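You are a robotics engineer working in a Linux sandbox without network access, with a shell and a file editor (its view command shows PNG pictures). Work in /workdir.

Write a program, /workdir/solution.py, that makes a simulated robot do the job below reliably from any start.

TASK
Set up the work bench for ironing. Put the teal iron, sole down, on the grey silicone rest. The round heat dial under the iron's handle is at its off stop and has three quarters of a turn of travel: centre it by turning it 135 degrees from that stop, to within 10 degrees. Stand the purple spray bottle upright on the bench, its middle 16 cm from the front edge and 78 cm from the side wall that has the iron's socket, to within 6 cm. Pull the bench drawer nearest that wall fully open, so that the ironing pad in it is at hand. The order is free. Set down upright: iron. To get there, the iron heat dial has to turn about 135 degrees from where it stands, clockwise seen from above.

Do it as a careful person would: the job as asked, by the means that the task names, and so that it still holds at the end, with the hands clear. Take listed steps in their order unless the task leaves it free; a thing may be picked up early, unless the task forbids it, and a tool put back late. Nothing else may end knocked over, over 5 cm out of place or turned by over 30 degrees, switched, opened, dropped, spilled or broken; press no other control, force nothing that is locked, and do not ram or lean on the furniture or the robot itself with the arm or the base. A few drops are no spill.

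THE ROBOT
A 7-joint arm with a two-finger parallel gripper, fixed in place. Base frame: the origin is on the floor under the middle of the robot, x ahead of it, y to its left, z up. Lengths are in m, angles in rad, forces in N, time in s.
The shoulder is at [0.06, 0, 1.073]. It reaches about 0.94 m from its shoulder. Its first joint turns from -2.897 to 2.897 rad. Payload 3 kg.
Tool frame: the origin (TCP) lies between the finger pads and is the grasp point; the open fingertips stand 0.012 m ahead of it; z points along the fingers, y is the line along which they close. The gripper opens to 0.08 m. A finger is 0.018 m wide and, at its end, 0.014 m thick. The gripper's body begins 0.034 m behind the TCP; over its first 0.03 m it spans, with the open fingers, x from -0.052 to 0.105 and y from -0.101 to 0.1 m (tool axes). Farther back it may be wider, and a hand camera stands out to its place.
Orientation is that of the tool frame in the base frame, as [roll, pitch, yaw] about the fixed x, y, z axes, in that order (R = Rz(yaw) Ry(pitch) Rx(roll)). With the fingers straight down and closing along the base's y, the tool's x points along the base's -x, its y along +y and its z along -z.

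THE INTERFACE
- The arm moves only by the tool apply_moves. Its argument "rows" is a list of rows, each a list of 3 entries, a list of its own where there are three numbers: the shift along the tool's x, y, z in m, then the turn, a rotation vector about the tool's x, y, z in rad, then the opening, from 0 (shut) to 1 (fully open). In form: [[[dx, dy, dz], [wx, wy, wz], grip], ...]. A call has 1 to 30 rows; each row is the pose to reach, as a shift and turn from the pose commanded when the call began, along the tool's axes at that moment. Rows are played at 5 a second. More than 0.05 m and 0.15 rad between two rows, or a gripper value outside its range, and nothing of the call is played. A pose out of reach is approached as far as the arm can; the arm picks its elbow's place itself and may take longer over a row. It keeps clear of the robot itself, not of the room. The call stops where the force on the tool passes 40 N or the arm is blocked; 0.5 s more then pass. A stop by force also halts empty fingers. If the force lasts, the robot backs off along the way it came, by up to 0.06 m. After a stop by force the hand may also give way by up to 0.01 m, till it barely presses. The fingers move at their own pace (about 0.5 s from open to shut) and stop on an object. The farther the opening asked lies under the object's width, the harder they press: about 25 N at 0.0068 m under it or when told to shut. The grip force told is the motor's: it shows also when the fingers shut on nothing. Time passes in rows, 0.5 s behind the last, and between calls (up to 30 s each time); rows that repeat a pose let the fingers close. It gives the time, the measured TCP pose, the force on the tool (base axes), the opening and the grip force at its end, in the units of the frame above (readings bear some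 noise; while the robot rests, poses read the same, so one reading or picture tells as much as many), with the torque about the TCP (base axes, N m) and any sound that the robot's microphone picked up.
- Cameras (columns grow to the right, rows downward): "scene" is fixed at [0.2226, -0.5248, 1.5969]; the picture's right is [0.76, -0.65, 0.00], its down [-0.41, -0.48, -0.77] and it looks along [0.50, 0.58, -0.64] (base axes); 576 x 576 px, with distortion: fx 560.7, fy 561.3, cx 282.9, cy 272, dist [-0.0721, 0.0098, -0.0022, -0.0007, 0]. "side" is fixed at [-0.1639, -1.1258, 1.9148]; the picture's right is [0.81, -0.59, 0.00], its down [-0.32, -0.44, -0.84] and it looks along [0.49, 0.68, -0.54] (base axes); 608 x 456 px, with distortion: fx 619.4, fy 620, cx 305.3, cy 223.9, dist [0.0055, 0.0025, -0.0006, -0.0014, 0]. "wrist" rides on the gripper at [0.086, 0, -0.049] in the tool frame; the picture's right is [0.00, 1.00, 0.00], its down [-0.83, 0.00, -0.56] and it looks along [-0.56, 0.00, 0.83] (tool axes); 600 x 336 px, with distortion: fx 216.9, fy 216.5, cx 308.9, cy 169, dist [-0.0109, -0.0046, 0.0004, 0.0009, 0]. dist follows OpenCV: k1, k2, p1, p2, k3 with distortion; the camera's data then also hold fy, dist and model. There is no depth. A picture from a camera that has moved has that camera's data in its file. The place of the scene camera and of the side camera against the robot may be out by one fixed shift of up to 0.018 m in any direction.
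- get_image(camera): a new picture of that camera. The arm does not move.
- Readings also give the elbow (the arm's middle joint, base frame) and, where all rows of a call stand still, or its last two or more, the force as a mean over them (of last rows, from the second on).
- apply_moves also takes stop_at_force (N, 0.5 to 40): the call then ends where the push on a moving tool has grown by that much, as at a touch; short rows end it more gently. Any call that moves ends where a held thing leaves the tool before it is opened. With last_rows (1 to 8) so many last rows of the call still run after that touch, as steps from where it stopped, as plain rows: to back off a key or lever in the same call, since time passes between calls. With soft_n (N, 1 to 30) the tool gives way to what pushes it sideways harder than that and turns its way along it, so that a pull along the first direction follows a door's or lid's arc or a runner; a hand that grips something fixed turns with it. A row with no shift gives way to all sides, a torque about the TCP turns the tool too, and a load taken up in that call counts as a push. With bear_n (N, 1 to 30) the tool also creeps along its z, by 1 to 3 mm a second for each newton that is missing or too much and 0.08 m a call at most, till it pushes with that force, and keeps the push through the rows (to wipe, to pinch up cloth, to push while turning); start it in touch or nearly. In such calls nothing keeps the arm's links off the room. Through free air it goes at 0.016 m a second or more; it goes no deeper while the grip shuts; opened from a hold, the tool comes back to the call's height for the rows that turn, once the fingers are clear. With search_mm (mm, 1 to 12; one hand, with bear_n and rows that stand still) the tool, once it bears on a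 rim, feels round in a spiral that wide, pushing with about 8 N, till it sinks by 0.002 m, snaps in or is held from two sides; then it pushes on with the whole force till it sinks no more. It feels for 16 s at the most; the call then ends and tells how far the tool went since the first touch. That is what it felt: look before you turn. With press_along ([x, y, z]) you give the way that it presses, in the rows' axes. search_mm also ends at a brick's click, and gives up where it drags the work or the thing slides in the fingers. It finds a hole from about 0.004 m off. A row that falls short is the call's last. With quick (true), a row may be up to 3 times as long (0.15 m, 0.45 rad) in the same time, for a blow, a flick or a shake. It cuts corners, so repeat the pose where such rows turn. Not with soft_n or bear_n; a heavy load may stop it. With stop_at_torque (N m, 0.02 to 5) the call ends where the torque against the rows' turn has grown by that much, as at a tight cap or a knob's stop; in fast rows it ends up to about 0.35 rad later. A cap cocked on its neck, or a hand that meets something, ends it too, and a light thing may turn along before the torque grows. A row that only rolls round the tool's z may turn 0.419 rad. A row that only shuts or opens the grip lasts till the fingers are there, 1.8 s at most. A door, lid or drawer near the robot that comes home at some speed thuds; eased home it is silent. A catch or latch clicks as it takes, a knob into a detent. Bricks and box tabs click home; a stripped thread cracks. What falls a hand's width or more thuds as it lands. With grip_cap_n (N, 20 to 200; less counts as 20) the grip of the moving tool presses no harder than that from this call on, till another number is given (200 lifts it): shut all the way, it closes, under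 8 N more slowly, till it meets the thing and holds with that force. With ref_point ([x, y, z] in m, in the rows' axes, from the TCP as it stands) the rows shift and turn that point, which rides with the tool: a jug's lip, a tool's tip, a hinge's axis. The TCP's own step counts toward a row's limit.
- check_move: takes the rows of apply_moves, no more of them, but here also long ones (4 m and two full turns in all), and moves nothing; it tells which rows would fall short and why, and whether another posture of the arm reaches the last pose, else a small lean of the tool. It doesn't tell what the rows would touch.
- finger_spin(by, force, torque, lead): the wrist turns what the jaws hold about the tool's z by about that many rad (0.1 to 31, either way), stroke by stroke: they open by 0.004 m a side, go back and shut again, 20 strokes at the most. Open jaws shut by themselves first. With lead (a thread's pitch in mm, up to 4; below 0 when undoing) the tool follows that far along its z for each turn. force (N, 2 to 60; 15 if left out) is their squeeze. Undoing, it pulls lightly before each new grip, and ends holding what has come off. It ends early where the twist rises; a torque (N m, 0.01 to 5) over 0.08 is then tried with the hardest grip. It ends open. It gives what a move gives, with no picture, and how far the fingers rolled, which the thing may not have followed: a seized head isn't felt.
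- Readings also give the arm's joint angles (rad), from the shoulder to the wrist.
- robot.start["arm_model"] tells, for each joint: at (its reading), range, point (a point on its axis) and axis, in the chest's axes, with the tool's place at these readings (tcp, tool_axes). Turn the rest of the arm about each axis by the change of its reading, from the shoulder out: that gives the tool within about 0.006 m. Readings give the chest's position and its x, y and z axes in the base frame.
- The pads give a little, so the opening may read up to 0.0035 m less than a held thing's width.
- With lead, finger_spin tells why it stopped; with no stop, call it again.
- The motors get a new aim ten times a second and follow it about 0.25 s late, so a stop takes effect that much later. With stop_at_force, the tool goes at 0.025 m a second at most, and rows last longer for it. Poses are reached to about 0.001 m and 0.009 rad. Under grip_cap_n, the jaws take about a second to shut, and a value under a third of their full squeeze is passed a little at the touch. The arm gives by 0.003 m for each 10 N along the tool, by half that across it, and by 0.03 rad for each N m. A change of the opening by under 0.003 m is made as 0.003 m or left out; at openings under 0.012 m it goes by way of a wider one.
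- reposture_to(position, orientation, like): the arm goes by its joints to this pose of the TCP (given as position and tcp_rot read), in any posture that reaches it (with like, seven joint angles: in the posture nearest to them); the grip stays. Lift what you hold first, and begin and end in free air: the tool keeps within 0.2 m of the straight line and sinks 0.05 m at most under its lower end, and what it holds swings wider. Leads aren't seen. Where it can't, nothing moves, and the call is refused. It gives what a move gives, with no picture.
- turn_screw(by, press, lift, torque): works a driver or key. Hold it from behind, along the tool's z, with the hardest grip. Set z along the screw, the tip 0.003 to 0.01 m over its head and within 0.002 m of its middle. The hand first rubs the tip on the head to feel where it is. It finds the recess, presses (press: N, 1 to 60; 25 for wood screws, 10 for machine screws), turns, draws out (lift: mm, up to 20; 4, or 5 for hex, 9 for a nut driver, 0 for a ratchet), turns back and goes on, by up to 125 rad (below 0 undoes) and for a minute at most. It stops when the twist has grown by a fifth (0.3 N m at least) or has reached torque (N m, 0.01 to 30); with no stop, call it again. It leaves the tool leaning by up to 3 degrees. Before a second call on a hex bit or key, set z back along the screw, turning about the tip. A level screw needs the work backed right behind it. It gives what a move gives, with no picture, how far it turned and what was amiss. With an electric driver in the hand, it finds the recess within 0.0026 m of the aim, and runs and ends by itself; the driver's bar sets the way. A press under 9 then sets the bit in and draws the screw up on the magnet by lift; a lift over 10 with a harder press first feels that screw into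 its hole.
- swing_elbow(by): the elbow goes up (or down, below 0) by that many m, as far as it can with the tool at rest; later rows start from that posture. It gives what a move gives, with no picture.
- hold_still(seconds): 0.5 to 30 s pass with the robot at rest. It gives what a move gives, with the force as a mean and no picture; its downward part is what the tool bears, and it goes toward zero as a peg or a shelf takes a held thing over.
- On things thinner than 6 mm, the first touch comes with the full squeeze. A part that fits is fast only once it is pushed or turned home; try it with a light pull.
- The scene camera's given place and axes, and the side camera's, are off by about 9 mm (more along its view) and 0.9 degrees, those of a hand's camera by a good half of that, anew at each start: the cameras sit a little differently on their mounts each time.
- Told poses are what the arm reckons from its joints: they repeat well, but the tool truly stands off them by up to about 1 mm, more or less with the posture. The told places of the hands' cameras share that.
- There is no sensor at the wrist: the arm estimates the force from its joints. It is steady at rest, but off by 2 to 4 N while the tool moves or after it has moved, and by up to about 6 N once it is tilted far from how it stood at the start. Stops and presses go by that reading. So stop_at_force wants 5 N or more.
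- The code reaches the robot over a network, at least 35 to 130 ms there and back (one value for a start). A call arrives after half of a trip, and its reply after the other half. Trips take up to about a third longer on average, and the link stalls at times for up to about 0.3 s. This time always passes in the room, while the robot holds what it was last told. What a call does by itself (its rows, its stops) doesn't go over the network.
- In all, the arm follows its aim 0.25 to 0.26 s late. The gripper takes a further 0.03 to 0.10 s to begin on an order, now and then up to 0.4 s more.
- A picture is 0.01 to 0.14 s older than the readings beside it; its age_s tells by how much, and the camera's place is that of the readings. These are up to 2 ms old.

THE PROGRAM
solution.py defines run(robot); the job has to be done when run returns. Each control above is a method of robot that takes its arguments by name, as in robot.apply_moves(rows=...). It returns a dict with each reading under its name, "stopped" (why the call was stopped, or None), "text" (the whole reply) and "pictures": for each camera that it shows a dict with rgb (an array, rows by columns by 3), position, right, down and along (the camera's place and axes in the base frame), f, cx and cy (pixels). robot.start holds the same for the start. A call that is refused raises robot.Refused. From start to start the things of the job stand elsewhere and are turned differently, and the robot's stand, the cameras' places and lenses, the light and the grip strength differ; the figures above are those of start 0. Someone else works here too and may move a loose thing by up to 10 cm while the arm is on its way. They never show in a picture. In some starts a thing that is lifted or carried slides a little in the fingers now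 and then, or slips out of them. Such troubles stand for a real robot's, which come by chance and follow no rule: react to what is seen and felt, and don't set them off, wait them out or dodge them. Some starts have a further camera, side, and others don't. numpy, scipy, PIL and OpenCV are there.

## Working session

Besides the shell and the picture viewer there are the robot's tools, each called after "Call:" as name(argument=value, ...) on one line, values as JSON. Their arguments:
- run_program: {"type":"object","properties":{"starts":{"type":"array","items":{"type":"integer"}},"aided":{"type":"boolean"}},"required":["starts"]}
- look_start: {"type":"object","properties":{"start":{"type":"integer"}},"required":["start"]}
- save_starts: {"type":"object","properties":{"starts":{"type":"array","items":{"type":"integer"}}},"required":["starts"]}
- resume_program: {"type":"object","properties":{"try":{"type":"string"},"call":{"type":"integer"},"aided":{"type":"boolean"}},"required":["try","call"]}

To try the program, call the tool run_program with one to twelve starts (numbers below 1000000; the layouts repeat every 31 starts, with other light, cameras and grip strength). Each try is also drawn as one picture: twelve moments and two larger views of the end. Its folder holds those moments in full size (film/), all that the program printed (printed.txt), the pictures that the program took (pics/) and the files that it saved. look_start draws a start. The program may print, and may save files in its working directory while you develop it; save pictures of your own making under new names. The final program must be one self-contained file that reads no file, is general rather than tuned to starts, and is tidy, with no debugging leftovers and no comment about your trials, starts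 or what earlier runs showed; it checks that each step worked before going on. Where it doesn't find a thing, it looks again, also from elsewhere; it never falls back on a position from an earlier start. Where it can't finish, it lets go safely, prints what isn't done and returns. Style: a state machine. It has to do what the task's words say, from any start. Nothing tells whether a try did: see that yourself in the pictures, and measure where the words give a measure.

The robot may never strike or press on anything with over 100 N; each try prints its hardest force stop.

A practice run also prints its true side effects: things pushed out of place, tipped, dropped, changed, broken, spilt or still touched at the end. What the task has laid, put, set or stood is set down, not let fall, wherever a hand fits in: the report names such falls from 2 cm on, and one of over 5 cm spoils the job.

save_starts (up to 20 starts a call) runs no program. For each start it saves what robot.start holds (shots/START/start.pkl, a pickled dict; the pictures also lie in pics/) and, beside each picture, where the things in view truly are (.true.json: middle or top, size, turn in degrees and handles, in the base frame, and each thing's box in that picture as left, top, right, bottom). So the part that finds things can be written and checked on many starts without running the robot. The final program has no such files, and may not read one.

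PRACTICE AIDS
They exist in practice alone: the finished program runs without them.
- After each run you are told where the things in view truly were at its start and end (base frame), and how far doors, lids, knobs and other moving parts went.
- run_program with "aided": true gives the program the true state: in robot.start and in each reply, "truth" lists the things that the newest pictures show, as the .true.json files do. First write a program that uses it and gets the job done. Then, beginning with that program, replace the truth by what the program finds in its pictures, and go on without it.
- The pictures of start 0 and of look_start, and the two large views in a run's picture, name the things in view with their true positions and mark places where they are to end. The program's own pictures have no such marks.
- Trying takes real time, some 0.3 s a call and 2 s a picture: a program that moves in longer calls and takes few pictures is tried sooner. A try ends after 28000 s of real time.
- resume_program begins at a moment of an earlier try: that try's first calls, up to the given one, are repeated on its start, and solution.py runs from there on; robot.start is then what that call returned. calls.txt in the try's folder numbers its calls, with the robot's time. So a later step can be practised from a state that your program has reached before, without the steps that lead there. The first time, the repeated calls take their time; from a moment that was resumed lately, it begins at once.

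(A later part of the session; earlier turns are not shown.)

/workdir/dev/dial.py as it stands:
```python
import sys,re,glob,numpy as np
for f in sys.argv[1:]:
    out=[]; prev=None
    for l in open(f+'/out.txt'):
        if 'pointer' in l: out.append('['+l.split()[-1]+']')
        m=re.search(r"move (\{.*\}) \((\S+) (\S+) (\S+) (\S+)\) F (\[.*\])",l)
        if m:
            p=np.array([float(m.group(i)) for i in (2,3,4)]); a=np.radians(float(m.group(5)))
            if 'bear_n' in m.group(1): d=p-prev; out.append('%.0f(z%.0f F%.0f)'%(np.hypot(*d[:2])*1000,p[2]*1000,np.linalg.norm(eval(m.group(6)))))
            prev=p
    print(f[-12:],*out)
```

Call:
run_program(starts=[121,117,100,109,93,125,128,130,135,136,139,138])

```text
start 121: the program ran to its end; ended at 303 s after 171 calls; force stops 0; side effects: none; picture: runs/014_start121/film.png
truly, at the start (base frame, m): iron middle [0.846, -0.337, 0.836], turned -173.0 degrees; silicone iron rest middle [0.672, -0.53, 0.766], turned 45.0 degrees; iron heat dial middle [0.832, -0.339, 0.839], turned to 0.0 degrees (shut 0.0, open 270.0); small spray bottle middle [0.443, -0.58, 0.872], turned -70.0 degrees; work bench top [0.537, -0.919, 0.76], turned 45.0 degrees; left bench drawer middle [0.669, -0.41, 0.632], slid to 0.0 (shut 0.0, open 0.33); small spray bottle trigger middle [0.433, -0.551, 0.94], turned to -0.0 degrees (shut 0.0, open 20.0)
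truly, at the end (base frame, m): iron middle [0.668, -0.528, 0.841], turned 134.0 degrees; silicone iron rest middle [0.672, -0.53, 0.766], turned 45.0 degrees; iron heat dial middle [0.658, -0.518, 0.845], turned to 141.1 degrees (shut 0.0, open 270.0); small spray bottle middle [0.322, -0.702, 0.872], turned -72.0 degrees; work bench top [0.537, -0.919, 0.76], turned 45.0 degrees; left bench drawer middle [0.435, -0.176, 0.632], slid to 0.33 (shut 0.0, open 0.33); iron cord middle [0.798, -0.306, 0.925]; bench light switch rocker middle [0.795, -0.096, 1.243], turned to 7.0 degrees (shut -7.0, open 7.0)
truly, parts that move: iron heat dial turns from 0 (shut) to 270 (open) degrees: 0 at the start, 0 to 141.1 on the way, 141.1 at the end; left bench drawer slides from 0 (shut) to 330 (open) mm: 0 at the start, 0 to 330 on the way, 330 at the end; small spray bottle trigger turns from 0 (shut) to 20 (open) degrees: -0 at the start, -0 to -0 on the way, -0 at the end; bench light switch rocker turns from -7 (shut) to 7 (open) degrees: 7 at the start, 7 to 7 on the way, 7 at the end; middle bench drawer slides from 0 (shut) to 330 (open) mm: 0 at the start, 0 to 0 on the way, 0 at the end; door handle turns from 0 (shut) to 40 (open) degrees: -0 at the start, -0 to -0 on the way, -0 at the end; room door turns from 0 (shut) to 90 (open) degrees: 0 at the start, 0 to 0 on the way, 0 at the end
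review: the arm did not get to its posture
The bench is set up for ironing.
[1, 1, 2, 2, 4, 4, 2]

start 117: the program ran to its end; ended at 280 s after 152 calls; force stops 0; side effects: none; picture: runs/014_start117/film.png
truly, at the start (base frame, m): iron middle [0.82, 0.361, 0.836], turned 40.0 degrees; silicone iron rest middle [0.828, 0.033, 0.766], turned 96.0 degrees; iron heat dial middle [0.831, 0.371, 0.839], turned to 0.0 degrees (shut 0.0, open 270.0); small spray bottle middle [0.817, -0.156, 0.872], turned 141.0 degrees; left bench drawer middle [0.762, 0.184, 0.632], slid to 0.0 (shut 0.0, open 0.33); door handle middle [0.243, 0.532, 1.0], turned to -0.0 degrees (shut 0.0, open 40.0); bench light switch rocker middle [0.63, 0.495, 1.243], turned to 7.0 degrees (shut -7.0, open 7.0)
truly, at the end (base frame, m): iron middle [0.822, 0.034, 0.841], turned 7.0 degrees; silicone iron rest middle [0.828, 0.034, 0.766], turned 96.0 degrees; iron heat dial middle [0.837, 0.036, 0.845], turned to 131.8 degrees (shut 0.0, open 270.0); small spray bottle middle [0.735, -0.282, 0.872], turned 141.0 degrees; left bench drawer middle [0.432, 0.184, 0.632], slid to 0.33 (shut 0.0, open 0.33); bench light switch rocker middle [0.63, 0.495, 1.243], turned to 7.0 degrees (shut -7.0, open 7.0); iron cord middle [0.888, 0.306, 0.938]; iron plug middle [0.88, 0.498, 1.3], turned 0.0 degrees
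truly, parts that move: iron heat dial turns from 0 (shut) to 270 (open) degrees: 0 at the start, 0 to 131.8 on the way, 131.8 at the end; left bench drawer slides from 0 (shut) to 330 (open) mm: 0 at the start, 0 to 330 on the way, 330 at the end; door handle turns from 0 (shut) to 40 (open) degrees: -0 at the start, -0 to -0 on the way, -0 at the end; bench light switch rocker turns from -7 (shut) to 7 (open) degrees: 7 at the start, 7 to 7 on the way, 7 at the end; small spray bottle trigger turns from 0 (shut) to 20 (open) degrees: -0 at the start, -0 to -0 on the way, -0 at the end; middle bench drawer slides from 0 (shut) to 330 (open) mm: 0 at the start, 0 to 0 on the way, 0 at the end; room door turns from 0 (shut) to 90 (open) degrees: 0 at the start, 0 to 0 on the way, 0 at the end
drawer: the arm cannot pull the bar further
review: no free way for the arm
The bench is set up for ironing.
[1, 1, 2, 2, 2, 5, 2]

start 100: the program ran to its end; ended at 307 s after 157 calls; force stops 0; side effects: none; picture: runs/014_start100/film.png
truly, at the start (base frame, m): iron middle [0.878, 0.329, 0.836], turned -69.0 degrees; silicone iron rest middle [0.9, 0.05, 0.766], turned 90.0 degrees; iron heat dial middle [0.883, 0.315, 0.839], turned to 0.0 degrees (shut 0.0, open 270.0); small spray bottle middle [0.816, -0.089, 0.872], turned 43.0 degrees; work bench top [1.08, -0.32, 0.76], turned 90.0 degrees; left bench drawer middle [0.812, 0.133, 0.632], slid to 0.0 (shut 0.0, open 0.33); door handle middle [0.293, 0.482, 1.0], turned to -0.0 degrees (shut 0.0, open 40.0)
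truly, at the end (base frame, m): iron middle [0.899, 0.046, 0.843], turned 175.0 degrees; silicone iron rest middle [0.9, 0.05, 0.766], turned 90.0 degrees; iron heat dial middle [0.884, 0.047, 0.847], turned to 133.7 degrees (shut 0.0, open 270.0); small spray bottle middle [0.78, -0.336, 0.872], turned 32.0 degrees; work bench top [1.08, -0.32, 0.76], turned 90.0 degrees; left bench drawer middle [0.482, 0.133, 0.632], slid to 0.33 (shut 0.0, open 0.33); iron cord middle [0.852, 0.19, 0.984]; bench light switch rocker middle [0.68, 0.445, 1.243], turned to 7.0 degrees (shut -7.0, open 7.0); iron plug middle [0.93, 0.448, 1.3], turned 0.0 degrees
truly, parts that move: iron heat dial turns from 0 (shut) to 270 (open) degrees: 0 at the start, 0 to 133.7 on the way, 133.7 at the end; left bench drawer slides from 0 (shut) to 330 (open) mm: 0 at the start, 0 to 330 on the way, 330 at the end; door handle turns from 0 (shut) to 40 (open) degrees: -0 at the start, -0 to -0 on the way, -0 at the end; small spray bottle trigger turns from 0 (shut) to 20 (open) degrees: -0 at the start, -0 to -0 on the way, -0 at the end; bench light switch rocker turns from -7 (shut) to 7 (open) degrees: 7 at the start, 7 to 7 on the way, 7 at the end; middle bench drawer slides from 0 (shut) to 330 (open) mm: 0 at the start, 0 to 0 on the way, 0 at the end
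drawer: no free way for the arm
The bench is set up for ironing.
[1, 1, 2, 2, 4, 4, 1]

start 109: the program ran to its end; ended at 279 s after 147 calls; force stops 0; side effects: none; picture: runs/014_start109/film.png
truly, at the start (base frame, m): iron middle [0.814, -0.318, 0.836], turned -157.0 degrees; silicone iron rest middle [0.601, -0.46, 0.766], turned 45.0 degrees; iron heat dial middle [0.801, -0.324, 0.839], turned to 0.0 degrees (shut 0.0, open 270.0); small spray bottle middle [0.461, -0.547, 0.872], turned -59.0 degrees; work bench top [0.467, -0.849, 0.76], turned 45.0 degrees; left bench drawer middle [0.598, -0.339, 0.632], slid to 0.0 (shut 0.0, open 0.33); bench light switch rocker middle [0.724, -0.025, 1.243], turned to 7.0 degrees (shut -7.0, open 7.0); latch bolt middle [0.547, 0.205, 1.0], slid to -0.0 (shut 0.0, open 0.014); door handle middle [0.478, 0.275, 1.0], turned to -0.0 degrees (shut 0.0, open 40.0)
truly, at the end (base frame, m): iron middle [0.6, -0.458, 0.842], turned 135.0 degrees; silicone iron rest middle [0.601, -0.46, 0.766], turned 45.0 degrees; iron heat dial middle [0.59, -0.447, 0.845], turned to 136.5 degrees (shut 0.0, open 270.0); small spray bottle middle [0.247, -0.632, 0.872], turned -63.0 degrees; work bench top [0.467, -0.849, 0.76], turned 45.0 degrees; left bench drawer middle [0.392, -0.132, 0.632], slid to 0.2919 (shut 0.0, open 0.33); iron cord middle [0.734, -0.237, 0.923]; bench light switch rocker middle [0.724, -0.025, 1.243], turned to 7.0 degrees (shut -7.0, open 7.0); iron plug middle [0.904, -0.2, 1.3], turned -45.0 degrees
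truly, parts that move: iron heat dial turns from 0 (shut) to 270 (open) degrees: 0 at the start, 0 to 136.5 on the way, 136.5 at the end; left bench drawer slides from 0 (shut) to 330 (open) mm: 0 at the start, 0 to 291.9 on the way, 291.9 at the end; bench light switch rocker turns from -7 (shut) to 7 (open) degrees: 7 at the start, 7 to 7 on the way, 7 at the end; latch bolt slides from 0 (shut) to 14 (open) mm: -0 at the start, -0 to -0 on the way, -0 at the end; door handle turns from 0 (shut) to 40 (open) degrees: -0 at the start, -0 to -0 on the way, -0 at the end; small spray bottle trigger turns from 0 (shut) to 20 (open) degrees: -0 at the start, -0 to -0 on the way, -0 at the end; middle bench drawer slides from 0 (shut) to 330 (open) mm: 0 at the start, 0 to 0 on the way, 0 at the end
drawer: no free way for the arm
drawer: no free way for the arm
drawer: no free way for the arm
drawer: no free way for the arm
drawer: no free way for the arm
drawer: no free way for the arm
drawer: no free way for the arm
drawer: no free way for the arm
Not done: the drawer fully open (no free way for the arm).
[1, 1, 2, 2, 3, 11, 1]

start 93: the program ran to its end; ended at 250 s after 136 calls; force stops 0; side effects: none; picture: runs/014_start93/film.png
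truly, at the start (base frame, m): iron middle [0.917, 0.263, 0.836], turned 149.0 degrees; silicone iron rest middle [0.9, 0.05, 0.766], turned 90.0 degrees; iron heat dial middle [0.904, 0.271, 0.839], turned to 0.0 degrees (shut 0.0, open 270.0); small spray bottle middle [0.823, -0.228, 0.872], turned 132.0 degrees; work bench top [1.08, -0.32, 0.76], turned 90.0 degrees; left bench drawer middle [0.812, 0.133, 0.632], slid to 0.0 (shut 0.0, open 0.33)
truly, at the end (base frame, m): iron middle [0.9, 0.052, 0.841], turned -178.0 degrees; silicone iron rest middle [0.9, 0.05, 0.766], turned 90.0 degrees; iron heat dial middle [0.885, 0.052, 0.845], turned to 132.3 degrees (shut 0.0, open 270.0); small spray bottle middle [0.787, -0.327, 0.872], turned 131.0 degrees; work bench top [1.08, -0.32, 0.76], turned 90.0 degrees; left bench drawer middle [0.482, 0.133, 0.632], slid to 0.33 (shut 0.0, open 0.33); iron cord middle [0.77, 0.266, 0.962]; bench light switch rocker middle [0.68, 0.445, 1.243], turned to 7.0 degrees (shut -7.0, open 7.0)
truly, parts that move: iron heat dial turns from 0 (shut) to 270 (open) degrees: 0 at the start, 0 to 132.3 on the way, 132.3 at the end; left bench drawer slides from 0 (shut) to 330 (open) mm: 0 at the start, 0 to 330 on the way, 330 at the end; small spray bottle trigger turns from 0 (shut) to 20 (open) degrees: -0 at the start, -0 to -0 on the way, -0 at the end; bench light switch rocker turns from -7 (shut) to 7 (open) degrees: 7 at the start, 7 to 7 on the way, 7 at the end; middle bench drawer slides from 0 (shut) to 330 (open) mm: 0 at the start, 0 to 0 on the way, 0 at the end; door handle turns from 0 (shut) to 40 (open) degrees: -0 at the start, -0 to -0 on the way, -0 at the end; room door turns from 0 (shut) to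 90 (open) degrees: 0 at the start, 0 to 0 on the way, 0 at the end
The bench is set up for ironing.
[1, 1, 2, 2, 3, 3, 1]

start 125: the program ran to its end; ended at 242 s after 127 calls; force stops 0; side effects: none; picture: runs/014_start125/film.png
truly, at the start (base frame, m): iron middle [0.7, 0.48, 0.836], turned 90.0 degrees; silicone iron rest middle [0.7, 0.25, 0.766], turned 90.0 degrees; iron heat dial middle [0.7, 0.495, 0.839], turned to 0.0 degrees (shut 0.0, open 270.0); small spray bottle middle [0.661, -0.002, 0.872], turned -46.0 degrees; left bench drawer middle [0.612, 0.334, 0.632], slid to 0.0 (shut 0.0, open 0.33); bench light switch rocker middle [0.48, 0.645, 1.243], turned to 7.0 degrees (shut -7.0, open 7.0)
truly, at the end (base frame, m): iron middle [0.697, 0.25, 0.842], turned 1.0 degrees; silicone iron rest middle [0.7, 0.25, 0.766], turned 90.0 degrees; iron heat dial middle [0.712, 0.25, 0.845], turned to 132.7 degrees (shut 0.0, open 270.0); small spray bottle middle [0.574, -0.121, 0.872], turned -45.0 degrees; work bench top [0.88, -0.12, 0.76], turned 90.0 degrees; left bench drawer middle [0.328, 0.333, 0.632], slid to 0.2847 (shut 0.0, open 0.33); bench light switch rocker middle [0.48, 0.645, 1.243], turned to 7.0 degrees (shut -7.0, open 7.0); iron cord middle [0.761, 0.497, 0.922]; iron plug middle [0.73, 0.648, 1.3], turned 0.0 degrees
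truly, parts that move: iron heat dial turns from 0 (shut) to 270 (open) degrees: 0 at the start, 0 to 132.7 on the way, 132.7 at the end; left bench drawer slides from 0 (shut) to 330 (open) mm: 0 at the start, 0 to 284.9 on the way, 284.7 at the end; bench light switch rocker turns from -7 (shut) to 7 (open) degrees: 7 at the start, 7 to 7 on the way, 7 at the end; small spray bottle trigger turns from 0 (shut) to 20 (open) degrees: -0 at the start, -0 to -0 on the way, -0 at the end; middle bench drawer slides from 0 (shut) to 330 (open) mm: 0 at the start, 0 to 0 on the way, 0 at the end; door handle turns from 0 (shut) to 40 (open) degrees: -0 at the start, -0 to -0 on the way, -0 at the end; room door turns from 0 (shut) to 90 (open) degrees: 0 at the start, 0 to 0 on the way, 0 at the end
Not done: the drawer fully open (it stands 29 of 33 cm out, where its front meets the stand of the robot).
[1, 1, 2, 2, 3, 2, 1]

start 128: the program ran to its end; ended at 232 s after 132 calls; force stops 0; side effects: none; picture: runs/014_start128/film.png
truly, at the start (base frame, m): iron middle [0.806, -0.086, 0.836], turned 14.0 degrees; silicone iron rest middle [0.601, -0.248, 0.766], turned 45.0 degrees; iron heat dial middle [0.82, -0.082, 0.839], turned to 0.0 degrees (shut 0.0, open 270.0); small spray bottle middle [0.41, -0.327, 0.872], turned -160.0 degrees; work bench top [0.467, -0.636, 0.76], turned 45.0 degrees; small spray bottle trigger middle [0.439, -0.317, 0.94], turned to -0.0 degrees (shut 0.0, open 20.0)
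truly, at the end (base frame, m): iron middle [0.6, -0.245, 0.842], turned -46.0 degrees; silicone iron rest middle [0.601, -0.247, 0.766], turned 45.0 degrees; iron heat dial middle [0.611, -0.256, 0.845], turned to 134.9 degrees (shut 0.0, open 270.0); small spray bottle middle [0.266, -0.426, 0.872], turned -165.0 degrees; work bench top [0.467, -0.636, 0.76], turned 45.0 degrees; left bench drawer middle [0.437, 0.035, 0.632], slid to 0.2281 (shut 0.0, open 0.33); bench light switch rocker middle [0.724, 0.187, 1.243], turned to 7.0 degrees (shut -7.0, open 7.0); iron cord middle [0.801, -0.099, 0.925]; iron plug middle [0.904, 0.013, 1.3], turned -45.0 degrees
truly, parts that move: iron heat dial turns from 0 (shut) to 270 (open) degrees: 0 at the start, 0 to 134.9 on the way, 134.9 at the end; small spray bottle trigger turns from 0 (shut) to 20 (open) degrees: -0 at the start, -0 to -0 on the way, -0 at the end; left bench drawer slides from 0 (shut) to 330 (open) mm: 0 at the start, 0 to 228.1 on the way, 228.1 at the end; bench light switch rocker turns from -7 (shut) to 7 (open) degrees: 7 at the start, 7 to 7 on the way, 7 at the end; middle bench drawer slides from 0 (shut) to 330 (open) mm: 0 at the start, 0 to 0 on the way, 0 at the end; door handle turns from 0 (shut) to 40 (open) degrees: -0 at the start, -0 to -0 on the way, -0 at the end
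Not done: the drawer fully open (it stands 23 of 33 cm out, where its front meets the stand of the robot).
[1, 1, 2, 2, 3, 2, 1]

start 130: the program ran to its end; ended at 260 s after 144 calls; force stops 0; side effects: none; picture: runs/014_start130/film.png
truly, at the start (base frame, m): iron middle [0.632, 0.5, 0.836], turned -159.0 degrees; silicone iron rest middle [0.6, 0.25, 0.766], turned 90.0 degrees; iron heat dial middle [0.618, 0.495, 0.839], turned to 0.0 degrees (shut 0.0, open 270.0); small spray bottle middle [0.517, -0.017, 0.872], turned 23.0 degrees; work bench top [0.78, -0.12, 0.76], turned 90.0 degrees; left bench drawer middle [0.512, 0.333, 0.632], slid to 0.0 (shut 0.0, open 0.33); small spray bottle trigger middle [0.489, -0.029, 0.94], turned to -0.0 degrees (shut 0.0, open 20.0)
truly, at the end (base frame, m): iron middle [0.599, 0.248, 0.841], turned 179.0 degrees; silicone iron rest middle [0.6, 0.25, 0.766], turned 90.0 degrees; iron heat dial middle [0.584, 0.248, 0.845], turned to 137.3 degrees (shut 0.0, open 270.0); small spray bottle middle [0.475, -0.115, 0.872], turned 21.0 degrees; work bench top [0.78, -0.12, 0.76], turned 90.0 degrees; left bench drawer middle [0.328, 0.333, 0.632], slid to 0.1848 (shut 0.0, open 0.33); iron cord middle [0.541, 0.491, 0.925]; bench light switch rocker middle [0.38, 0.645, 1.243], turned to 7.0 degrees (shut -7.0, open 7.0); iron plug middle [0.63, 0.648, 1.3], turned 0.0 degrees
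truly, parts that move: iron heat dial turns from 0 (shut) to 270 (open) degrees: 0 at the start, 0 to 137.3 on the way, 137.3 at the end; left bench drawer slides from 0 (shut) to 330 (open) mm: 0 at the start, 0 to 184.9 on the way, 184.8 at the end; small spray bottle trigger turns from 0 (shut) to 20 (open) degrees: -0 at the start, -0 to -0 on the way, -0 at the end; bench light switch rocker turns from -7 (shut) to 7 (open) degrees: 7 at the start, 7 to 7 on the way, 7 at the end; middle bench drawer slides from 0 (shut) to 330 (open) mm: 0 at the start, 0 to 0 on the way, 0 at the end; door handle turns from 0 (shut) to 40 (open) degrees: -0 at the start, -0 to -0 on the way, -0 at the end
Not done: the drawer fully open (it stands 19 of 33 cm out, where its front meets the stand of the robot).
[1, 1, 2, 3, 3, 2, 1]

start 135: the program ran to its end; ended at 276 s after 147 calls; force stops 0; side effects: none; picture: runs/014_start135/film.png
truly, at the start (base frame, m): iron middle [0.841, -0.135, 0.836], turned -55.0 degrees; silicone iron rest middle [0.685, -0.371, 0.766], turned 138.0 degrees; iron heat dial middle [0.849, -0.147, 0.839], turned to 0.0 degrees (shut 0.0, open 270.0); small spray bottle middle [0.423, -0.506, 0.872], turned -30.0 degrees; work bench top [0.537, -0.707, 0.76], turned 45.0 degrees; left bench drawer middle [0.669, -0.197, 0.632], slid to 0.0 (shut 0.0, open 0.33); small spray bottle trigger middle [0.396, -0.491, 0.94], turned to -0.0 degrees (shut 0.0, open 20.0)
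truly, at the end (base frame, m): iron middle [0.686, -0.376, 0.841], turned 47.0 degrees; silicone iron rest middle [0.686, -0.371, 0.766], turned 138.0 degrees; iron heat dial middle [0.696, -0.365, 0.845], turned to 138.5 degrees (shut 0.0, open 270.0); small spray bottle middle [0.309, -0.504, 0.872], turned -31.0 degrees; work bench top [0.537, -0.707, 0.76], turned 45.0 degrees; left bench drawer middle [0.437, 0.035, 0.632], slid to 0.3282 (shut 0.0, open 0.33); bench light switch rocker middle [0.795, 0.116, 1.243], turned to 7.0 degrees (shut -7.0, open 7.0); iron plug middle [0.974, -0.058, 1.3], turned -45.0 degrees; iron cord middle [0.934, -0.102, 0.917]
truly, parts that move: iron heat dial turns from 0 (shut) to 270 (open) degrees: 0 at the start, 0 to 146.5 on the way, 138.5 at the end; left bench drawer slides from 0 (shut) to 330 (open) mm: 0 at the start, 0 to 328.4 on the way, 328.2 at the end; small spray bottle trigger turns from 0 (shut) to 20 (open) degrees: -0 at the start, -0 to -0 on the way, -0 at the end; bench light switch rocker turns from -7 (shut) to 7 (open) degrees: 7 at the start, 7 to 7 on the way, 7 at the end; middle bench drawer slides from 0 (shut) to 330 (open) mm: 0 at the start, 0 to 0 on the way, 0 at the end; door handle turns from 0 (shut) to 40 (open) degrees: -0 at the start, -0 to -0 on the way, -0 at the end; room door turns from 0 (shut) to 90 (open) degrees: 0 at the start, 0 to 0 on the way, 0 at the end
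The bench is set up for ironing.
[1, 1, 2, 2, 4, 2, 1]

start 136: the program ran to its end; ended at 242 s after 135 calls; force stops 0; side effects: none; picture: runs/014_start136/film.png
truly, at the start (base frame, m): iron middle [0.82, -0.081, 0.836], turned -19.0 degrees; silicone iron rest middle [0.646, -0.345, 0.766], turned 129.0 degrees; iron heat dial middle [0.834, -0.086, 0.839], turned to 0.0 degrees (shut 0.0, open 270.0); small spray bottle middle [0.421, -0.448, 0.872], turned -52.0 degrees; work bench top [0.537, -0.636, 0.76], turned 45.0 degrees; left bench drawer middle [0.669, -0.127, 0.632], slid to 0.0 (shut 0.0, open 0.33); small spray bottle trigger middle [0.402, -0.424, 0.94], turned to -0.0 degrees (shut 0.0, open 20.0)
truly, at the end (base frame, m): iron middle [0.647, -0.348, 0.842], turned 38.0 degrees; silicone iron rest middle [0.646, -0.345, 0.766], turned 129.0 degrees; iron heat dial middle [0.658, -0.339, 0.845], turned to 140.9 degrees (shut 0.0, open 270.0); small spray bottle middle [0.314, -0.425, 0.872], turned -53.0 degrees; work bench top [0.537, -0.636, 0.76], turned 45.0 degrees; left bench drawer middle [0.437, 0.105, 0.632], slid to 0.3281 (shut 0.0, open 0.33); bench light switch rocker middle [0.795, 0.187, 1.243], turned to 7.0 degrees (shut -7.0, open 7.0); iron cord middle [0.842, -0.051, 0.934]; iron plug middle [0.974, 0.013, 1.3], turned -45.0 degrees
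truly, parts that move: iron heat dial turns from 0 (shut) to 270 (open) degrees: 0 at the start, 0 to 140.9 on the way, 140.9 at the end; left bench drawer slides from 0 (shut) to 330 (open) mm: 0 at the start, 0 to 328.2 on the way, 328.1 at the end; small spray bottle trigger turns from 0 (shut) to 20 (open) degrees: -0 at the start, -0 to -0 on the way, -0 at the end; bench light switch rocker turns from -7 (shut) to 7 (open) degrees: 7 at the start, 7 to 7 on the way, 7 at the end; middle bench drawer slides from 0 (shut) to 330 (open) mm: 0 at the start, 0 to 0 on the way, 0 at the end; door handle turns from 0 (shut) to 40 (open) degrees: -0 at the start, -0 to -0 on the way, -0 at the end; room door turns from 0 (shut) to 90 (open) degrees: 0 at the start, 0 to 0 on the way, 0 at the end
The bench is set up for ironing.
[1, 1, 2, 2, 3, 2, 1]

start 139: the program ran to its end; ended at 225 s after 114 calls; force stops 0; side effects: none; picture: runs/014_start139/film.png
truly, at the start (base frame, m): iron middle [0.846, -0.038, 0.836], turned -100.0 degrees; silicone iron rest middle [0.672, -0.248, 0.766], turned 45.0 degrees; iron heat dial middle [0.844, -0.052, 0.839], turned to 0.0 degrees (shut 0.0, open 270.0); small spray bottle middle [0.501, -0.336, 0.872], turned 136.0 degrees; work bench top [0.537, -0.637, 0.76], turned 45.0 degrees; left bench drawer middle [0.669, -0.127, 0.632], slid to 0.0 (shut 0.0, open 0.33); small spray bottle trigger middle [0.523, -0.357, 0.94], turned to -0.0 degrees (shut 0.0, open 20.0)
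truly, at the end (base frame, m): iron middle [0.67, -0.246, 0.841], turned -45.0 degrees; silicone iron rest middle [0.672, -0.247, 0.766], turned 45.0 degrees; iron heat dial middle [0.68, -0.256, 0.845], turned to 132.7 degrees (shut 0.0, open 270.0); small spray bottle middle [0.326, -0.435, 0.872], turned 131.0 degrees; work bench top [0.537, -0.637, 0.76], turned 45.0 degrees; left bench drawer middle [0.437, 0.105, 0.632], slid to 0.3282 (shut 0.0, open 0.33); bench light switch rocker middle [0.795, 0.187, 1.243], turned to 7.0 degrees (shut -7.0, open 7.0); iron plug middle [0.974, 0.013, 1.3], turned -45.0 degrees; iron cord middle [0.913, -0.159, 0.927]
truly, parts that move: iron heat dial turns from 0 (shut) to 270 (open) degrees: 0 at the start, 0 to 132.7 on the way, 132.7 at the end; left bench drawer slides from 0 (shut) to 330 (open) mm: 0 at the start, 0 to 328.4 on the way, 328.2 at the end; small spray bottle trigger turns from 0 (shut) to 20 (open) degrees: -0 at the start, -0 to -0 on the way, -0 at the end; bench light switch rocker turns from -7 (shut) to 7 (open) degrees: 7 at the start, 7 to 7 on the way, 7 at the end; middle bench drawer slides from 0 (shut) to 330 (open) mm: 0 at the start, 0 to 0 on the way, 0 at the end; door handle turns from 0 (shut) to 40 (open) degrees: -0 at the start, -0 to -0 on the way, -0 at the end; room door turns from 0 (shut) to 90 (open) degrees: 0 at the start, 0 to 0 on the way, 0 at the end
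The bench is set up for ironing.
[1, 1, 2, 2, 2, 2, 1]

start 138: the program ran to its end; ended at 267 s after 149 calls; force stops 0; side effects: none; picture: runs/014_start138/film.png
truly, at the start (base frame, m): iron middle [0.754, -0.052, 0.836], turned -59.0 degrees; silicone iron rest middle [0.601, -0.177, 0.766], turned 45.0 degrees; iron heat dial middle [0.762, -0.065, 0.839], turned to 0.0 degrees (shut 0.0, open 270.0); small spray bottle middle [0.431, -0.267, 0.872], turned 50.0 degrees; work bench top [0.467, -0.566, 0.76], turned 45.0 degrees; left bench drawer middle [0.598, -0.056, 0.632], slid to 0.0 (shut 0.0, open 0.33); latch bolt middle [0.547, 0.488, 1.0], slid to -0.0 (shut 0.0, open 0.014); door handle middle [0.478, 0.557, 1.0], turned to -0.0 degrees (shut 0.0, open 40.0); bench light switch rocker middle [0.724, 0.258, 1.243], turned to 7.0 degrees (shut -7.0, open 7.0)
truly, at the end (base frame, m): iron middle [0.6, -0.174, 0.841], turned -45.0 degrees; silicone iron rest middle [0.601, -0.177, 0.766], turned 45.0 degrees; iron heat dial middle [0.611, -0.185, 0.845], turned to 134.6 degrees (shut 0.0, open 270.0); small spray bottle middle [0.233, -0.365, 0.872], turned 48.0 degrees; work bench top [0.467, -0.566, 0.76], turned 45.0 degrees; left bench drawer middle [0.437, 0.105, 0.632], slid to 0.2282 (shut 0.0, open 0.33); bench light switch rocker middle [0.724, 0.258, 1.243], turned to 7.0 degrees (shut -7.0, open 7.0); iron plug middle [0.904, 0.083, 1.3], turned -45.0 degrees; iron cord middle [0.846, -0.089, 0.926]
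truly, parts that move: iron heat dial turns from 0 (shut) to 270 (open) degrees: 0 at the start, 0 to 134.6 on the way, 134.6 at the end; left bench drawer slides from 0 (shut) to 330 (open) mm: 0 at the start, 0 to 228.5 on the way, 228.2 at the end; latch bolt slides from 0 (shut) to 14 (open) mm: -0 at the start, -0 to -0 on the way, -0 at the end; door handle turns from 0 (shut) to 40 (open) degrees: -0 at the start, -0 to -0 on the way, -0 at the end; bench light switch rocker turns from -7 (shut) to 7 (open) degrees: 7 at the start, 7 to 7 on the way, 7 at the end; small spray bottle trigger turns from 0 (shut) to 20 (open) degrees: -0 at the start, -0 to -0 on the way, -0 at the end; middle bench drawer slides from 0 (shut) to 330 (open) mm: 0 at the start, 0 to 0 on the way, 0 at the end
Not done: the drawer fully open (it stands 23 of 33 cm out, where its front meets the stand of the robot).
[1, 1, 2, 2, 3, 4, 1]
```

```bash
cd /workdir; for s in 109 100 117 121; do echo "--- $s"; awk '/== drawer 1/{f=1} f' runs/014_start$s/out.txt | grep -vE "  pic|grip" | sed -E "s/'step': //; s/: the force on the.*//; s/\| time.*//" | cut -c1-175 | head -$([ $s = 109 ] && echo 24 || echo 40); done; python3 dev/dial.py runs/014_* | cut -c1-250
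```

```text
--- 109
 171.4 == drawer 1
 171.4   route None direct 3.7 None [-1.042  0.513  0.304  1.676  0.12   0.923 -1.754] [ 1.019  0.796 -0.618  2.628 -1.621  0.74   0.395]
 171.4   route 3 direct 3.7 len 3.8 [-1.042  0.513  0.304  1.676  0.12   0.923 -1.754] [ 1.019  0.796 -0.618  2.628 -1.621  0.74   0.395]
 183.9   drawer 2.7755575615628914e-17
 183.9   plan None
 183.9   plan [ 1.274  0.224 -0.252 -0.043 -0.223  0.003]
 186.9   route None direct 2.4 None [ 0.988  0.78  -0.593  2.628 -1.628  0.766  0.394] [-0.075  0.966  0.06   2.409 -2.158  1.522 -1.459]
 196.2   move {0.004, 'stop_at_force': 10} (-0.007 -0.324 -0.106 76.0) F [-2.1, -1.1, 0.3] w 0.0354  
 199.8   move {0.003, 'stop_at_force': 30} (-0.025 -0.324 -0.105 76.0) F [9.3, -11.2, 0.0] w 0.0099  
 206.0   move {0.02, 'stop_at_force': 10} (-0.168 -0.323 -0.105 63.4) F [8.3, -11.6, 0.5] w 0.0099  
 210.6   move {0.02} (-0.208 -0.305 0.053 63.0) F [-2.5, -1.8, 0.0] w 0.0349  
 210.6 == drawer 2
 210.6   route 3 direct 3.9 len 4.0 [-0.094  0.541  0.571  2.768 -1.454  1.674 -1.529] [-2.3   -0.34   2.06   2.647 -2.572 -0.327 -3.064]
 220.5   drawer 0.15700000000000017
 220.5   plan [0.138 0.031 0.021 0.065]
 222.8   route None direct 5.8 None [-2.292 -0.344  2.042  2.653 -2.545 -0.328 -3.096] [ 0.309  0.408 -0.409  2.596  0.882  0.255 -0.291]
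 222.8   route 3 direct 5.8 len 5.8 [-2.292 -0.344  2.042  2.653 -2.545 -0.328 -3.096] [ 0.309  0.408 -0.409  2.596  0.882  0.255 -0.291]
 238.8   move {0.004, 'stop_at_force': 8} (-0.080 -0.263 -0.045 -171.6) F [-1.0, 0.5, 0.0] w 0.0  
 241.9   move {0.003, 'stop_at_force': 30} (-0.110 -0.263 -0.045 -172.1) F [9.4, -7.8, -0.6] w 0.0  
 248.1   move {0.02, 'stop_at_force': 10} (-0.239 -0.262 -0.045 -172.1) F [-0.7, 1.2, -0.5] w 0.0 stopped in row 11
 248.8   move {} (-0.227 -0.262 -0.045 -171.4) F [-1.1, 1.3, -1.2] w 0.0  
 250.2   move {0.02} (-0.228 -0.262 0.014 -171.4) F [-0.3, 0.8, -0.2] w 0.0  
 250.2 == drawer 3
 250.2   route None direct 2.4 None [ 0.152  0.202  0.096  2.916  1.108  0.026 -0.229] [ 1.048  0.418  0.338  2.582 -0.596  1.367  0.142]
--- 100
 218.6 == drawer 1
 218.6   route 3 direct 2.8 len 3.8 [-0.41   1.007  0.695  1.031 -0.346  1.096 -1.794] [ 0.2    0.518  0.481  2.534 -2.023  1.214 -0.305]
 233.1   drawer 0.0020000000000000295
 233.1   plan None
 233.1   plan [ 0.766  0.298 -0.375  0.089 -0.174  0.015]
 235.9   route 3 direct 1.7 len 1.8 [ 0.229  0.51   0.454  2.532 -2.016  1.199 -0.297] [ 0.105  1.036  0.384  2.143 -2.401  1.515  1.212]
 243.4   move {0.004, 'stop_at_force': 10} (-0.009 -0.312 -0.105 -110.5) F [-1.0, -1.1, 3.9] w 0.0352  
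 247.1   move {0.003, 'stop_at_force': 30} (-0.030 -0.312 -0.105 -110.6) F [8.9, 0.6, 5.9] w 0.0099  
 253.3   move {0.02, 'stop_at_force': 10} (-0.167 -0.311 -0.104 -119.5) F [9.8, -0.2, 7.4] w 0.01  
 257.9   move {0.02} (-0.201 -0.290 0.057 -119.5) F [0.5, -0.9, 2.3] w 0.035  
 257.9 == drawer 2
 262.9   drawer 0.15900000000000017
 262.9   plan [ 0.003 -0.116  0.038  0.054]
 271.4   move {0.004, 'stop_at_force': 8} (-0.082 -0.272 -0.047 179.8) F [1.6, -0.4, 1.0] w 0.0  
 274.7   move {0.003, 'stop_at_force': 30} (-0.115 -0.273 -0.046 179.7) F [9.8, 2.3, -3.0] w 0.0  
 282.3   move {0.02, 'stop_at_force': 10} (-0.278 -0.273 -0.045 -179.8) F [2.9, -1.1, -0.6] w 0.0 stopped in row 14
 283.2   move {} (-0.267 -0.272 -0.045 -179.8) F [0.5, -0.8, -0.6] w 0.0  
 284.4   move {0.02} (-0.267 -0.273 0.015 -179.9) F [0.5, -0.8, -0.2] w 0.0  
 284.4 == drawer 3
 284.4   route None direct 3.2 None [-0.949  0.951  1.232  2.656 -1.478  0.998  1.546] [ 1.503  0.357  0.289  2.697 -0.862  1.269 -0.09 ]
 284.4   route None direct 3.2 None [-0.949  0.951  1.232  2.656 -1.478  0.998  1.546] [ 1.503  0.357  0.289  2.697 -0.862  1.269 -0.09 ]
 289.3   move {0.005, 'stop_at_force': 12} (-0.267 -0.274 0.075 -179.9) F [0.9, 0.0, -1.0] w 0.0  
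 289.3 == drawer 4
 295.8   drawer 0.3290000000000003
 295.8 == review 1
 306.8   seen iron (0.278 -0.415 0.006 -5.1) 24 bottle (0.167 -0.789 0.000 -145.5) 63 rest (0.279 -0.407 0.000 -0.4) 50
 306.8 end {'orient': 1, 'survey': 1, 'bottle': 2, 'iron': 2, 'dial': 4, 'drawer': 4, 'review': 1} {} [ 2.8 -2.8 -5.3 -1.2 -0.4  0.6]
--- 117
 151.4 == drawer 1
 151.4   route 3 direct 3.0 len 3.0 [-0.155  0.908  0.194  0.981  0.127  1.281 -1.88 ] [ 0.157  0.146  0.198  2.557 -0.142  0.344  0.313]
 163.4   drawer 2.7755575615628914e-17
 163.4   plan None
 163.4   plan [ 0.519  0.255 -0.306  0.172 -0.233  0.013]
 174.5   move {0.004, 'stop_at_force': 10} (-0.007 -0.314 -0.105 -106.9) F [-1.6, 0.9, -1.3] w 0.0347  
 179.0   move {0.003, 'stop_at_force': 30} (-0.024 -0.315 -0.105 -106.9) F [14.7, 1.0, -5.8] w 0.0099  
 185.4   move {0.02, 'stop_at_force': 10} (-0.167 -0.314 -0.104 -118.3) F [15.9, -0.1, -5.3] w 0.0101  
 190.7   move {0.02} (-0.204 -0.293 0.061 -118.3) F [-0.3, -1.1, -0.7] w 0.0349  
 190.7 == drawer 2
 197.2   drawer 0.15700000000000017
 197.2   plan [ 0.207 -0.072  0.102  0.085]
 205.2   move {0.004, 'stop_at_force': 8} (-0.079 -0.241 -0.046 -168.4) F [-1.5, 1.4, 0.0] w 0.0  
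 208.4   move {0.003, 'stop_at_force': 30} (-0.109 -0.242 -0.046 -168.9) F [15.5, 3.1, -3.3] w 0.0  
 213.5   move {0.02, 'stop_at_force': 10} (-0.212 -0.242 -0.045 -168.1) F [-0.2, 0.6, 0.0] w 0.0 stopped in row 9
 214.3   move {} (-0.200 -0.243 -0.045 -168.1) F [0.7, -1.9, 2.3] w 0.0  
 215.5   move {0.02} (-0.200 -0.243 0.015 -168.0) F [2.1, -0.9, 0.6] w 0.0  
 215.5 == drawer 3
 215.5   route 3 direct 1.8 len 2.1 [-0.691  1.019  1.194  2.466 -1.328  0.995  1.337] [ 0.402  1.112  1.308  2.679 -1.335  2.106  0.46 ]
 223.1   drawer 0.27100000000000024
 223.1   plan None
 223.1   plan None
 227.7   move {0.005, 'stop_at_force': 12} (-0.469 -0.249 0.125 -46.1) F [-0.3, 0.7, -1.7] w 0.0799  
 227.7 == drawer 4
 229.3   drawer 0.27100000000000024
 229.3   plan [ 3.175 -0.123  0.164  0.071]
 231.6   route 3 direct 2.4 len 2.7 [ 0.737  0.866  1.028  2.595 -1.276  1.848  0.037] [-0.655  1.005  1.146  2.424 -1.256  1.013 -1.68 ]
 242.5   move {0.004, 'stop_at_force': 8} (-0.192 -0.254 -0.046 0.7) F [1.4, -0.6, 0.6] w 0.0  
 245.5   move {0.003, 'stop_at_force': 30} (-0.222 -0.255 -0.046 0.1) F [14.7, -1.2, 0.6] w 0.0  
 248.6   move {0.02, 'stop_at_force': 10} (-0.276 -0.255 -0.046 1.1) F [1.9, 0.8, -1.0] w 0.0 stopped in row 5
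 249.4   move {} (-0.264 -0.255 -0.046 1.6) F [-0.6, -0.5, 0.5] w 0.0  
 250.8   move {0.02} (-0.264 -0.255 0.014 1.6) F [1.1, -0.7, 0.8] w 0.0  
 250.8 == drawer 5
 250.8   route 3 direct 2.4 len 2.7 [-0.693  0.969  1.201  2.592 -1.281  0.974 -1.56 ] [ 0.765  0.893  1.04   2.55  -1.201  1.799  0.109]
 259.3   drawer 0.3310000000000003
 259.3 == review 1
 259.3   route None direct 2.2 None [ 0.77   0.887  1.038  2.55  -1.199  1.794  0.106] [-0.577  0.395  0.559  1.404 -0.269  1.533 -0.304]
 259.3   route None direct 2.2 None [ 0.77   0.887  1.038  2.55  -1.199  1.794  0.106] [-0.577  0.395  0.559  1.404 -0.269  1.533 -0.304]
 264.3   move {0.005, 'stop_at_force': 12} (-0.484 -0.245 0.085 -5.6) F [-2.0, -0.3, -0.9] w 0.0797  
 264.3 == review 2
--- 121
 188.5 == drawer 1
 188.5   route None direct 2.9 None [-1.141  1.     0.661  0.967 -0.321  1.265 -1.459] [-0.105  0.408  0.076  2.565 -1.866  1.    -0.146]
 188.5   route 3 direct 2.9 len 2.9 [-1.141  1.     0.661  0.967 -0.321  1.265 -1.459] [-0.105  0.408  0.076  2.565 -1.866  1.    -0.146]
 200.4   drawer 0.0020000000000000295
 200.4   plan [ 1.446  0.282 -0.432  0.238 -0.174  0.008]
 202.7   route 3 direct 1.7 len 1.8 [-0.089  0.408  0.061  2.566 -1.864  0.997 -0.145] [-0.1    0.97  -0.042  2.14  -2.028  1.27  -1.706]
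 210.0   move {0.004, 'stop_at_force': 10} (-0.009 -0.319 -0.105 66.2) F [1.8, -0.1, -2.0] w 0.035  
 213.5   move {0.003, 'stop_at_force': 30} (-0.026 -0.320 -0.103 66.2) F [13.7, -11.8, -1.6] w 0.0099  
 215.5   move {0.02, 'stop_at_force': 10} (-0.054 -0.320 -0.102 64.6) F [-6.0, 3.7, 1.6] w 0.0099 stopped in row 3
 219.8   move {0.02} (-0.085 -0.302 0.059 64.6) F [1.5, -0.3, -3.4] w 0.0348  
 219.8 == drawer 2
 226.1   drawer 0.03800000000000006
 226.1   plan [ 1.951  0.388 -0.382  0.246 -0.24   0.008]
 235.4   move {0.004, 'stop_at_force': 10} (-0.045 -0.319 -0.105 69.3) F [0.5, -1.2, -3.8] w 0.035  
 239.1   move {0.003, 'stop_at_force': 30} (-0.062 -0.319 -0.104 70.0) F [12.8, -12.0, -3.0] w 0.0099  
 243.2   move {0.02, 'stop_at_force': 10} (-0.145 -0.319 -0.103 65.9) F [-7.2, 5.5, 3.8] w 0.0099 stopped in row 6
 247.6   move {0.02} (-0.171 -0.301 0.061 66.1) F [1.4, -0.6, -2.5] w 0.0348  
 247.6 == drawer 3
 253.0   drawer 0.13200000000000014
 253.0   plan [ 1.23   0.463 -0.58   0.104 -0.002  0.017]
 255.3   route 3 direct 1.8 len 1.8 [ 0.52   0.398 -0.895  2.538 -2.323 -0.14  -2.782] [ 0.554  0.938 -0.4    2.322 -1.448  0.861 -1.8  ]
 262.3   move {0.004, 'stop_at_force': 10} (-0.139 -0.310 -0.105 59.8) F [1.6, -0.4, -3.5] w 0.035  
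 266.0   move {0.003, 'stop_at_force': 30} (-0.155 -0.310 -0.104 59.8) F [12.5, -11.1, -2.6] w 0.0099  
 274.4   move {0.02, 'stop_at_force': 10} (-0.341 -0.311 -0.102 60.2) F [-1.7, -0.4, 4.2] w 0.0099 stopped in row 15
 278.8   move {0.02} (-0.366 -0.288 0.063 61.0) F [1.2, 0.7, -2.9] w 0.0348  
 278.8 == drawer 4
 278.8   route 3 direct 2.2 len 2.2 [ 0.654  0.19  -0.024  2.845 -1.019  1.152 -2.011] [ 1.518  0.478 -0.291  2.585 -0.509  1.209 -0.145]
 286.3   drawer 0.3300000000000003
 286.3 == review 1
 286.3   route 3 direct 2.4 len 4.9 [ 1.47   0.475 -0.25   2.58  -0.525  1.222 -0.133] [ 1.317 -0.678 -1.887  1.389 -0.671  1.628  0.084]
 295.5 == review 2
 302.9   seen iron (0.276 -0.407 0.006 -1.0) 36 bottle (0.162 -0.778 0.000 154.3) 46 rest (0.280 -0.405 0.000 -0.5) 58
 302.9 end {'orient': 1, 'survey': 1, 'bottle': 2, 'iron': 2, 'dial': 4, 'drawer': 4, 'review': 2} {} [-1.8  0.3  2.   4.   2.2 -2.9]
014_start100 [355.5] 15(z99 F10) 16(z99 F12) 18(z99 F11) [59.5] 12(z100 F13) 14(z99 F14) [115.5] 7(z99 F15) [130.8]
014_start109 [0.2] 17(z99 F10) 18(z99 F11) 13(z100 F10) [121.4] 6(z101 F13) [136.1]
014_start117 [-0.5] 16(z100 F13) 16(z100 F13) 15(z100 F11) [131.1]
014_start121 [359.8] 15(z99 F9) 16(z99 F8) 16(z98 F11) [139.8] 5(z100 F12) [125.5] 3(z99 F14) [140.5]
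014_start125 [0.9] 16(z100 F9) 18(z100 F10) 14(z100 F11) [127.0] 2(z100 F12) [130.0]
014_start128 [-0.0] 17(z100 F10) 17(z100 F11) 15(z100 F10) [130.4] 2(z100 F12) [133.0]
014_start130 [6.3] 16(z100 F10) 17(z102 F11) 14(z101 F12) [126.0] 3(z99 F12) [136.0]
014_start135 [2.5] 18(z99 F12) 15(z99 F11) 16(z98 F10) [130.2] 4(z99 F12) [143.6] 2(z99 F12) [136.7]
014_start136 [1.1] 17(z100 F10) 16(z99 F10) 14(z100 F10) [128.0] 5(z99 F11) [137.1]
014_start138 [1.5] 16(z100 F6) 17(z100 F13) 14(z100 F9) [124.9] 4(z100 F13) [133.4]
014_start139 [0.5] 15(z99 F10) 16(z99 F10) 15(z99 F11) [132.3]
/014_start93 [1.4] 16(z97 F12) 15(z97 F11) 17(z97 F13) [89.1] 16(z97 F14) [131.1]
```

```bash
cd /workdir; grep -h RECOVER runs/014_start121/out.txt | cut -c1-330; for s in 100 93 130; do echo "--- $s"; awk '/== iron 2/{f=1} /== drawer 1/{f=0} f' runs/014_start$s/out.txt | grep -E "plan|pointer|seen|bear_n|force" | sed -E "s/^ *[0-9.]+ +//; s/'step': //; s/: the force on the.*//; s/w 0.0 //; s/bottle \([^)]*\) [0-9]+//" | cut -c1-150 | head -$([ $s = 100 ] && echo 34 || echo 14); done; awk '/== drawer 3/{f=1} f' runs/014_start109/out.txt | grep -E "move|route" | cut -c1-170 | head -12
```

```text
 295.5   RECOVER the arm did not get to its posture | time: 295.5 position: [0.4525, -0.0596, 1.4032] tcp_rot: [2.323, 0.077, -2.557] contact_force: [-0.6, 0.6, 0.8] ft_torque: [-0.33, 0.0, 0.17] grip_width: 0.0797 grasp_force: 0.1 joint angles: [1.382, 
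--- 100
seen iron (0.274 -0.410 0.006 -3.4) 68  rest (0.275 -0.406 0.000 0.3) 69
plan [ 1.192  0.781 -0.247]
seen iron (0.273 -0.410 0.006 -4.6) 85 rest (0.275 -0.406 0.000 0.1) 61
pointer 355.5
move {0.002, 'stop_at_force': 6} (0.258 -0.437 0.099 -108.3) F [-0.4, -2.4, 2.4] stopped in row 11
move {0.002, 'bear_n': 10} (0.244 -0.432 0.099 -109.0) F [4.2, -5.8, 7.4]  
move {0.002, 'stop_at_force': 6} (0.259 -0.437 0.099 -108.7) F [-0.6, -2.5, 4.0] stopped in row 11
move {0.002, 'bear_n': 10} (0.244 -0.431 0.099 -108.8) F [5.2, -7.5, 8.5]  
move {0.002, 'stop_at_force': 6} (0.260 -0.438 0.099 -108.2) F [0.3, -3.6, 3.1] stopped in row 10
move {0.002, 'bear_n': 10} (0.243 -0.431 0.099 -108.7) F [2.7, -6.7, 8.8]  
plan [ 1.935  0.786 -0.225]
seen iron (0.273 -0.411 0.006 -5.7) 85 rest (0.275 -0.406 0.000 0.1) 60
pointer 59.5
move {0.002, 'stop_at_force': 6} (0.258 -0.437 0.099 -108.3) F [-0.4, -3.8, 3.5] stopped in row 10
move {0.002, 'bear_n': 12} (0.247 -0.433 0.100 -108.4) F [3.7, -7.9, 10.0]  
move {0.002, 'stop_at_force': 6} (0.258 -0.437 0.100 -108.4) F [-0.4, -3.0, 3.2] stopped in row 11
move {0.002, 'bear_n': 12} (0.245 -0.432 0.099 -108.6) F [2.1, -8.3, 11.0]  
plan [ 1.718  0.785 -0.214]
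seen iron (0.274 -0.411 0.006 -5.7) 76 rest (0.275 -0.405 0.000 0.2) 40
pointer 115.5
move {0.002, 'stop_at_force': 6} (0.255 -0.437 0.099 -108.1) F [-0.3, -1.6, 3.8] stopped in row 10
move {0.002, 'bear_n': 14} (0.249 -0.434 0.099 -108.2) F [2.5, -9.5, 11.5]  
plan [ 1.605  0.796 -0.21 ]
seen iron (0.274 -0.411 0.006 -6.5) 82 rest (0.275 -0.405 0.000 0.3) 38
pointer 130.8
--- 93
seen iron (0.279 -0.408 0.006 2.5) 99  rest (0.278 -0.410 0.000 -0.2) 73
plan [ 1.45   0.757 -0.336]
seen iron (0.279 -0.409 0.006 2.3) 128 rest (0.279 -0.410 0.000 0.1) 32
pointer 1.4
move {0.002, 'stop_at_force': 6} (0.266 -0.437 0.098 -106.8) F [1.5, -2.9, 3.6] stopped in row 11
move {0.002, 'bear_n': 10} (0.251 -0.433 0.097 -106.8) F [4.9, -9.4, 5.9]  
move {0.002, 'stop_at_force': 6} (0.266 -0.437 0.098 -107.0) F [1.3, -3.4, 3.6] stopped in row 11
move {0.002, 'bear_n': 10} (0.252 -0.432 0.097 -107.1) F [4.5, -8.1, 6.2]  
move {0.002, 'stop_at_force': 6} (0.267 -0.437 0.098 -107.0) F [2.8, -3.5, 3.5] stopped in row 11
move {0.002, 'bear_n': 10} (0.251 -0.432 0.097 -107.0) F [5.7, -7.7, 8.2]  
plan [ 1.692  0.755 -0.335]
seen iron (0.279 -0.408 0.006 1.9) 118 rest (0.279 -0.409 0.000 -0.1) 38
pointer 89.1
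move {0.002, 'stop_at_force': 6} (0.266 -0.436 0.098 -107.3) F [2.0, -3.5, 4.7] stopped in row 11
--- 130
seen iron (0.248 -0.403 0.006 1.9) 47  rest (0.283 -0.406 0.000 0.1) 105
plan [-0.276  0.77  -0.009  0.029 -0.023  0.382]
move {0.005, 'stop_at_force': 8} (0.225 -0.404 0.134 -178.3) F [0.2, 0.7, 2.5] w 0.07  
move {0.002, 'stop_at_force': 9} (0.260 -0.405 0.135 -179.2) F [-0.3, -1.7, -10.1] w 0.0292 stopped in row 18
seen iron (0.283 -0.405 0.006 0.9) 24  rest (0.283 -0.406 0.000 0.0) 93
plan [ 1.213  0.839 -0.016]
seen iron (0.284 -0.406 0.006 -2.7) 59 rest (0.283 -0.406 0.000 0.1) 20
pointer 6.3
move {0.002, 'stop_at_force': 6} (0.276 -0.434 0.102 -93.5) F [-0.6, -1.0, 4.2] stopped in row 8
move {0.002, 'bear_n': 10} (0.260 -0.433 0.100 -93.9) F [0.6, -5.5, 8.7]  
move {0.002, 'stop_at_force': 6} (0.277 -0.432 0.102 -93.6) F [-2.0, -0.9, 3.6] stopped in row 8
move {0.002, 'bear_n': 10} (0.260 -0.431 0.102 -93.8) F [-0.8, -5.2, 9.5]  
move {0.002, 'stop_at_force': 6} (0.276 -0.433 0.101 -93.6) F [-0.8, -1.7, 4.8] stopped in row 9
move {0.002, 'bear_n': 10} (0.262 -0.432 0.101 -93.8) F [0.8, -5.1, 10.6]  
 250.2   route None direct 2.4 None [ 0.152  0.202  0.096  2.916  1.108  0.026 -0.229] [ 1.048  0.418  0.338  2.582 -0.596  1.367  0.142]
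 250.2   route None direct 2.4 None [ 0.152  0.202  0.096  2.916  1.108  0.026 -0.229] [ 1.048  0.418  0.338  2.582 -0.596  1.367  0.142]
 254.9   move {'step': 0.005, 'stop_at_force': 12} (-0.172 -0.242 0.024 -171.4) F [-1.5, 1.7, 0.5] w 0.0  
 254.9   route None direct 2.2 None [ 0.288  0.209 -0.211  2.829  0.707  0.136  0.012] [ 1.052  0.427  0.464  2.565 -0.611  1.455  0.021]
 254.9   route None direct 2.2 None [ 0.288  0.209 -0.211  2.829  0.707  0.136  0.012] [ 1.052  0.427  0.464  2.565 -0.611  1.455  0.021]
 259.8   move {'step': 0.005, 'stop_at_force': 12} (-0.158 -0.238 0.082 -171.4) F [-1.0, 0.6, 1.2] w 0.0  
 259.8   route None direct 2.3 None [ 0.401 -0.033 -0.492  2.868  0.096  0.307  0.452] [ 0.47   0.659  0.907  2.549 -0.819  1.628  0.369]
 259.8   route None direct 2.3 None [ 0.401 -0.033 -0.492  2.868  0.096  0.307  0.452] [ 0.47   0.659  0.907  2.549 -0.819  1.628  0.369]
 259.8   route None direct 1.8 None [ 0.401 -0.033 -0.492  2.868  0.096  0.307  0.452] [ 1.202  0.467  0.286  2.558 -0.58   1.392  0.143]
 259.8   route None direct 1.8 None [ 0.401 -0.033 -0.492  2.868  0.096  0.307  0.452] [ 1.202  0.467  0.286  2.558 -0.58   1.392  0.143]
 259.8   route None direct 1.8 None [ 0.401 -0.033 -0.492  2.868  0.096  0.307  0.452] [ 1.457  0.419 -0.023  2.556 -0.462  1.325  0.031]
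 259.8   route None direct 1.8 None [ 0.401 -0.033 -0.492  2.868  0.096  0.307  0.452] [ 1.457  0.419 -0.023  2.556 -0.462  1.325  0.031]
```

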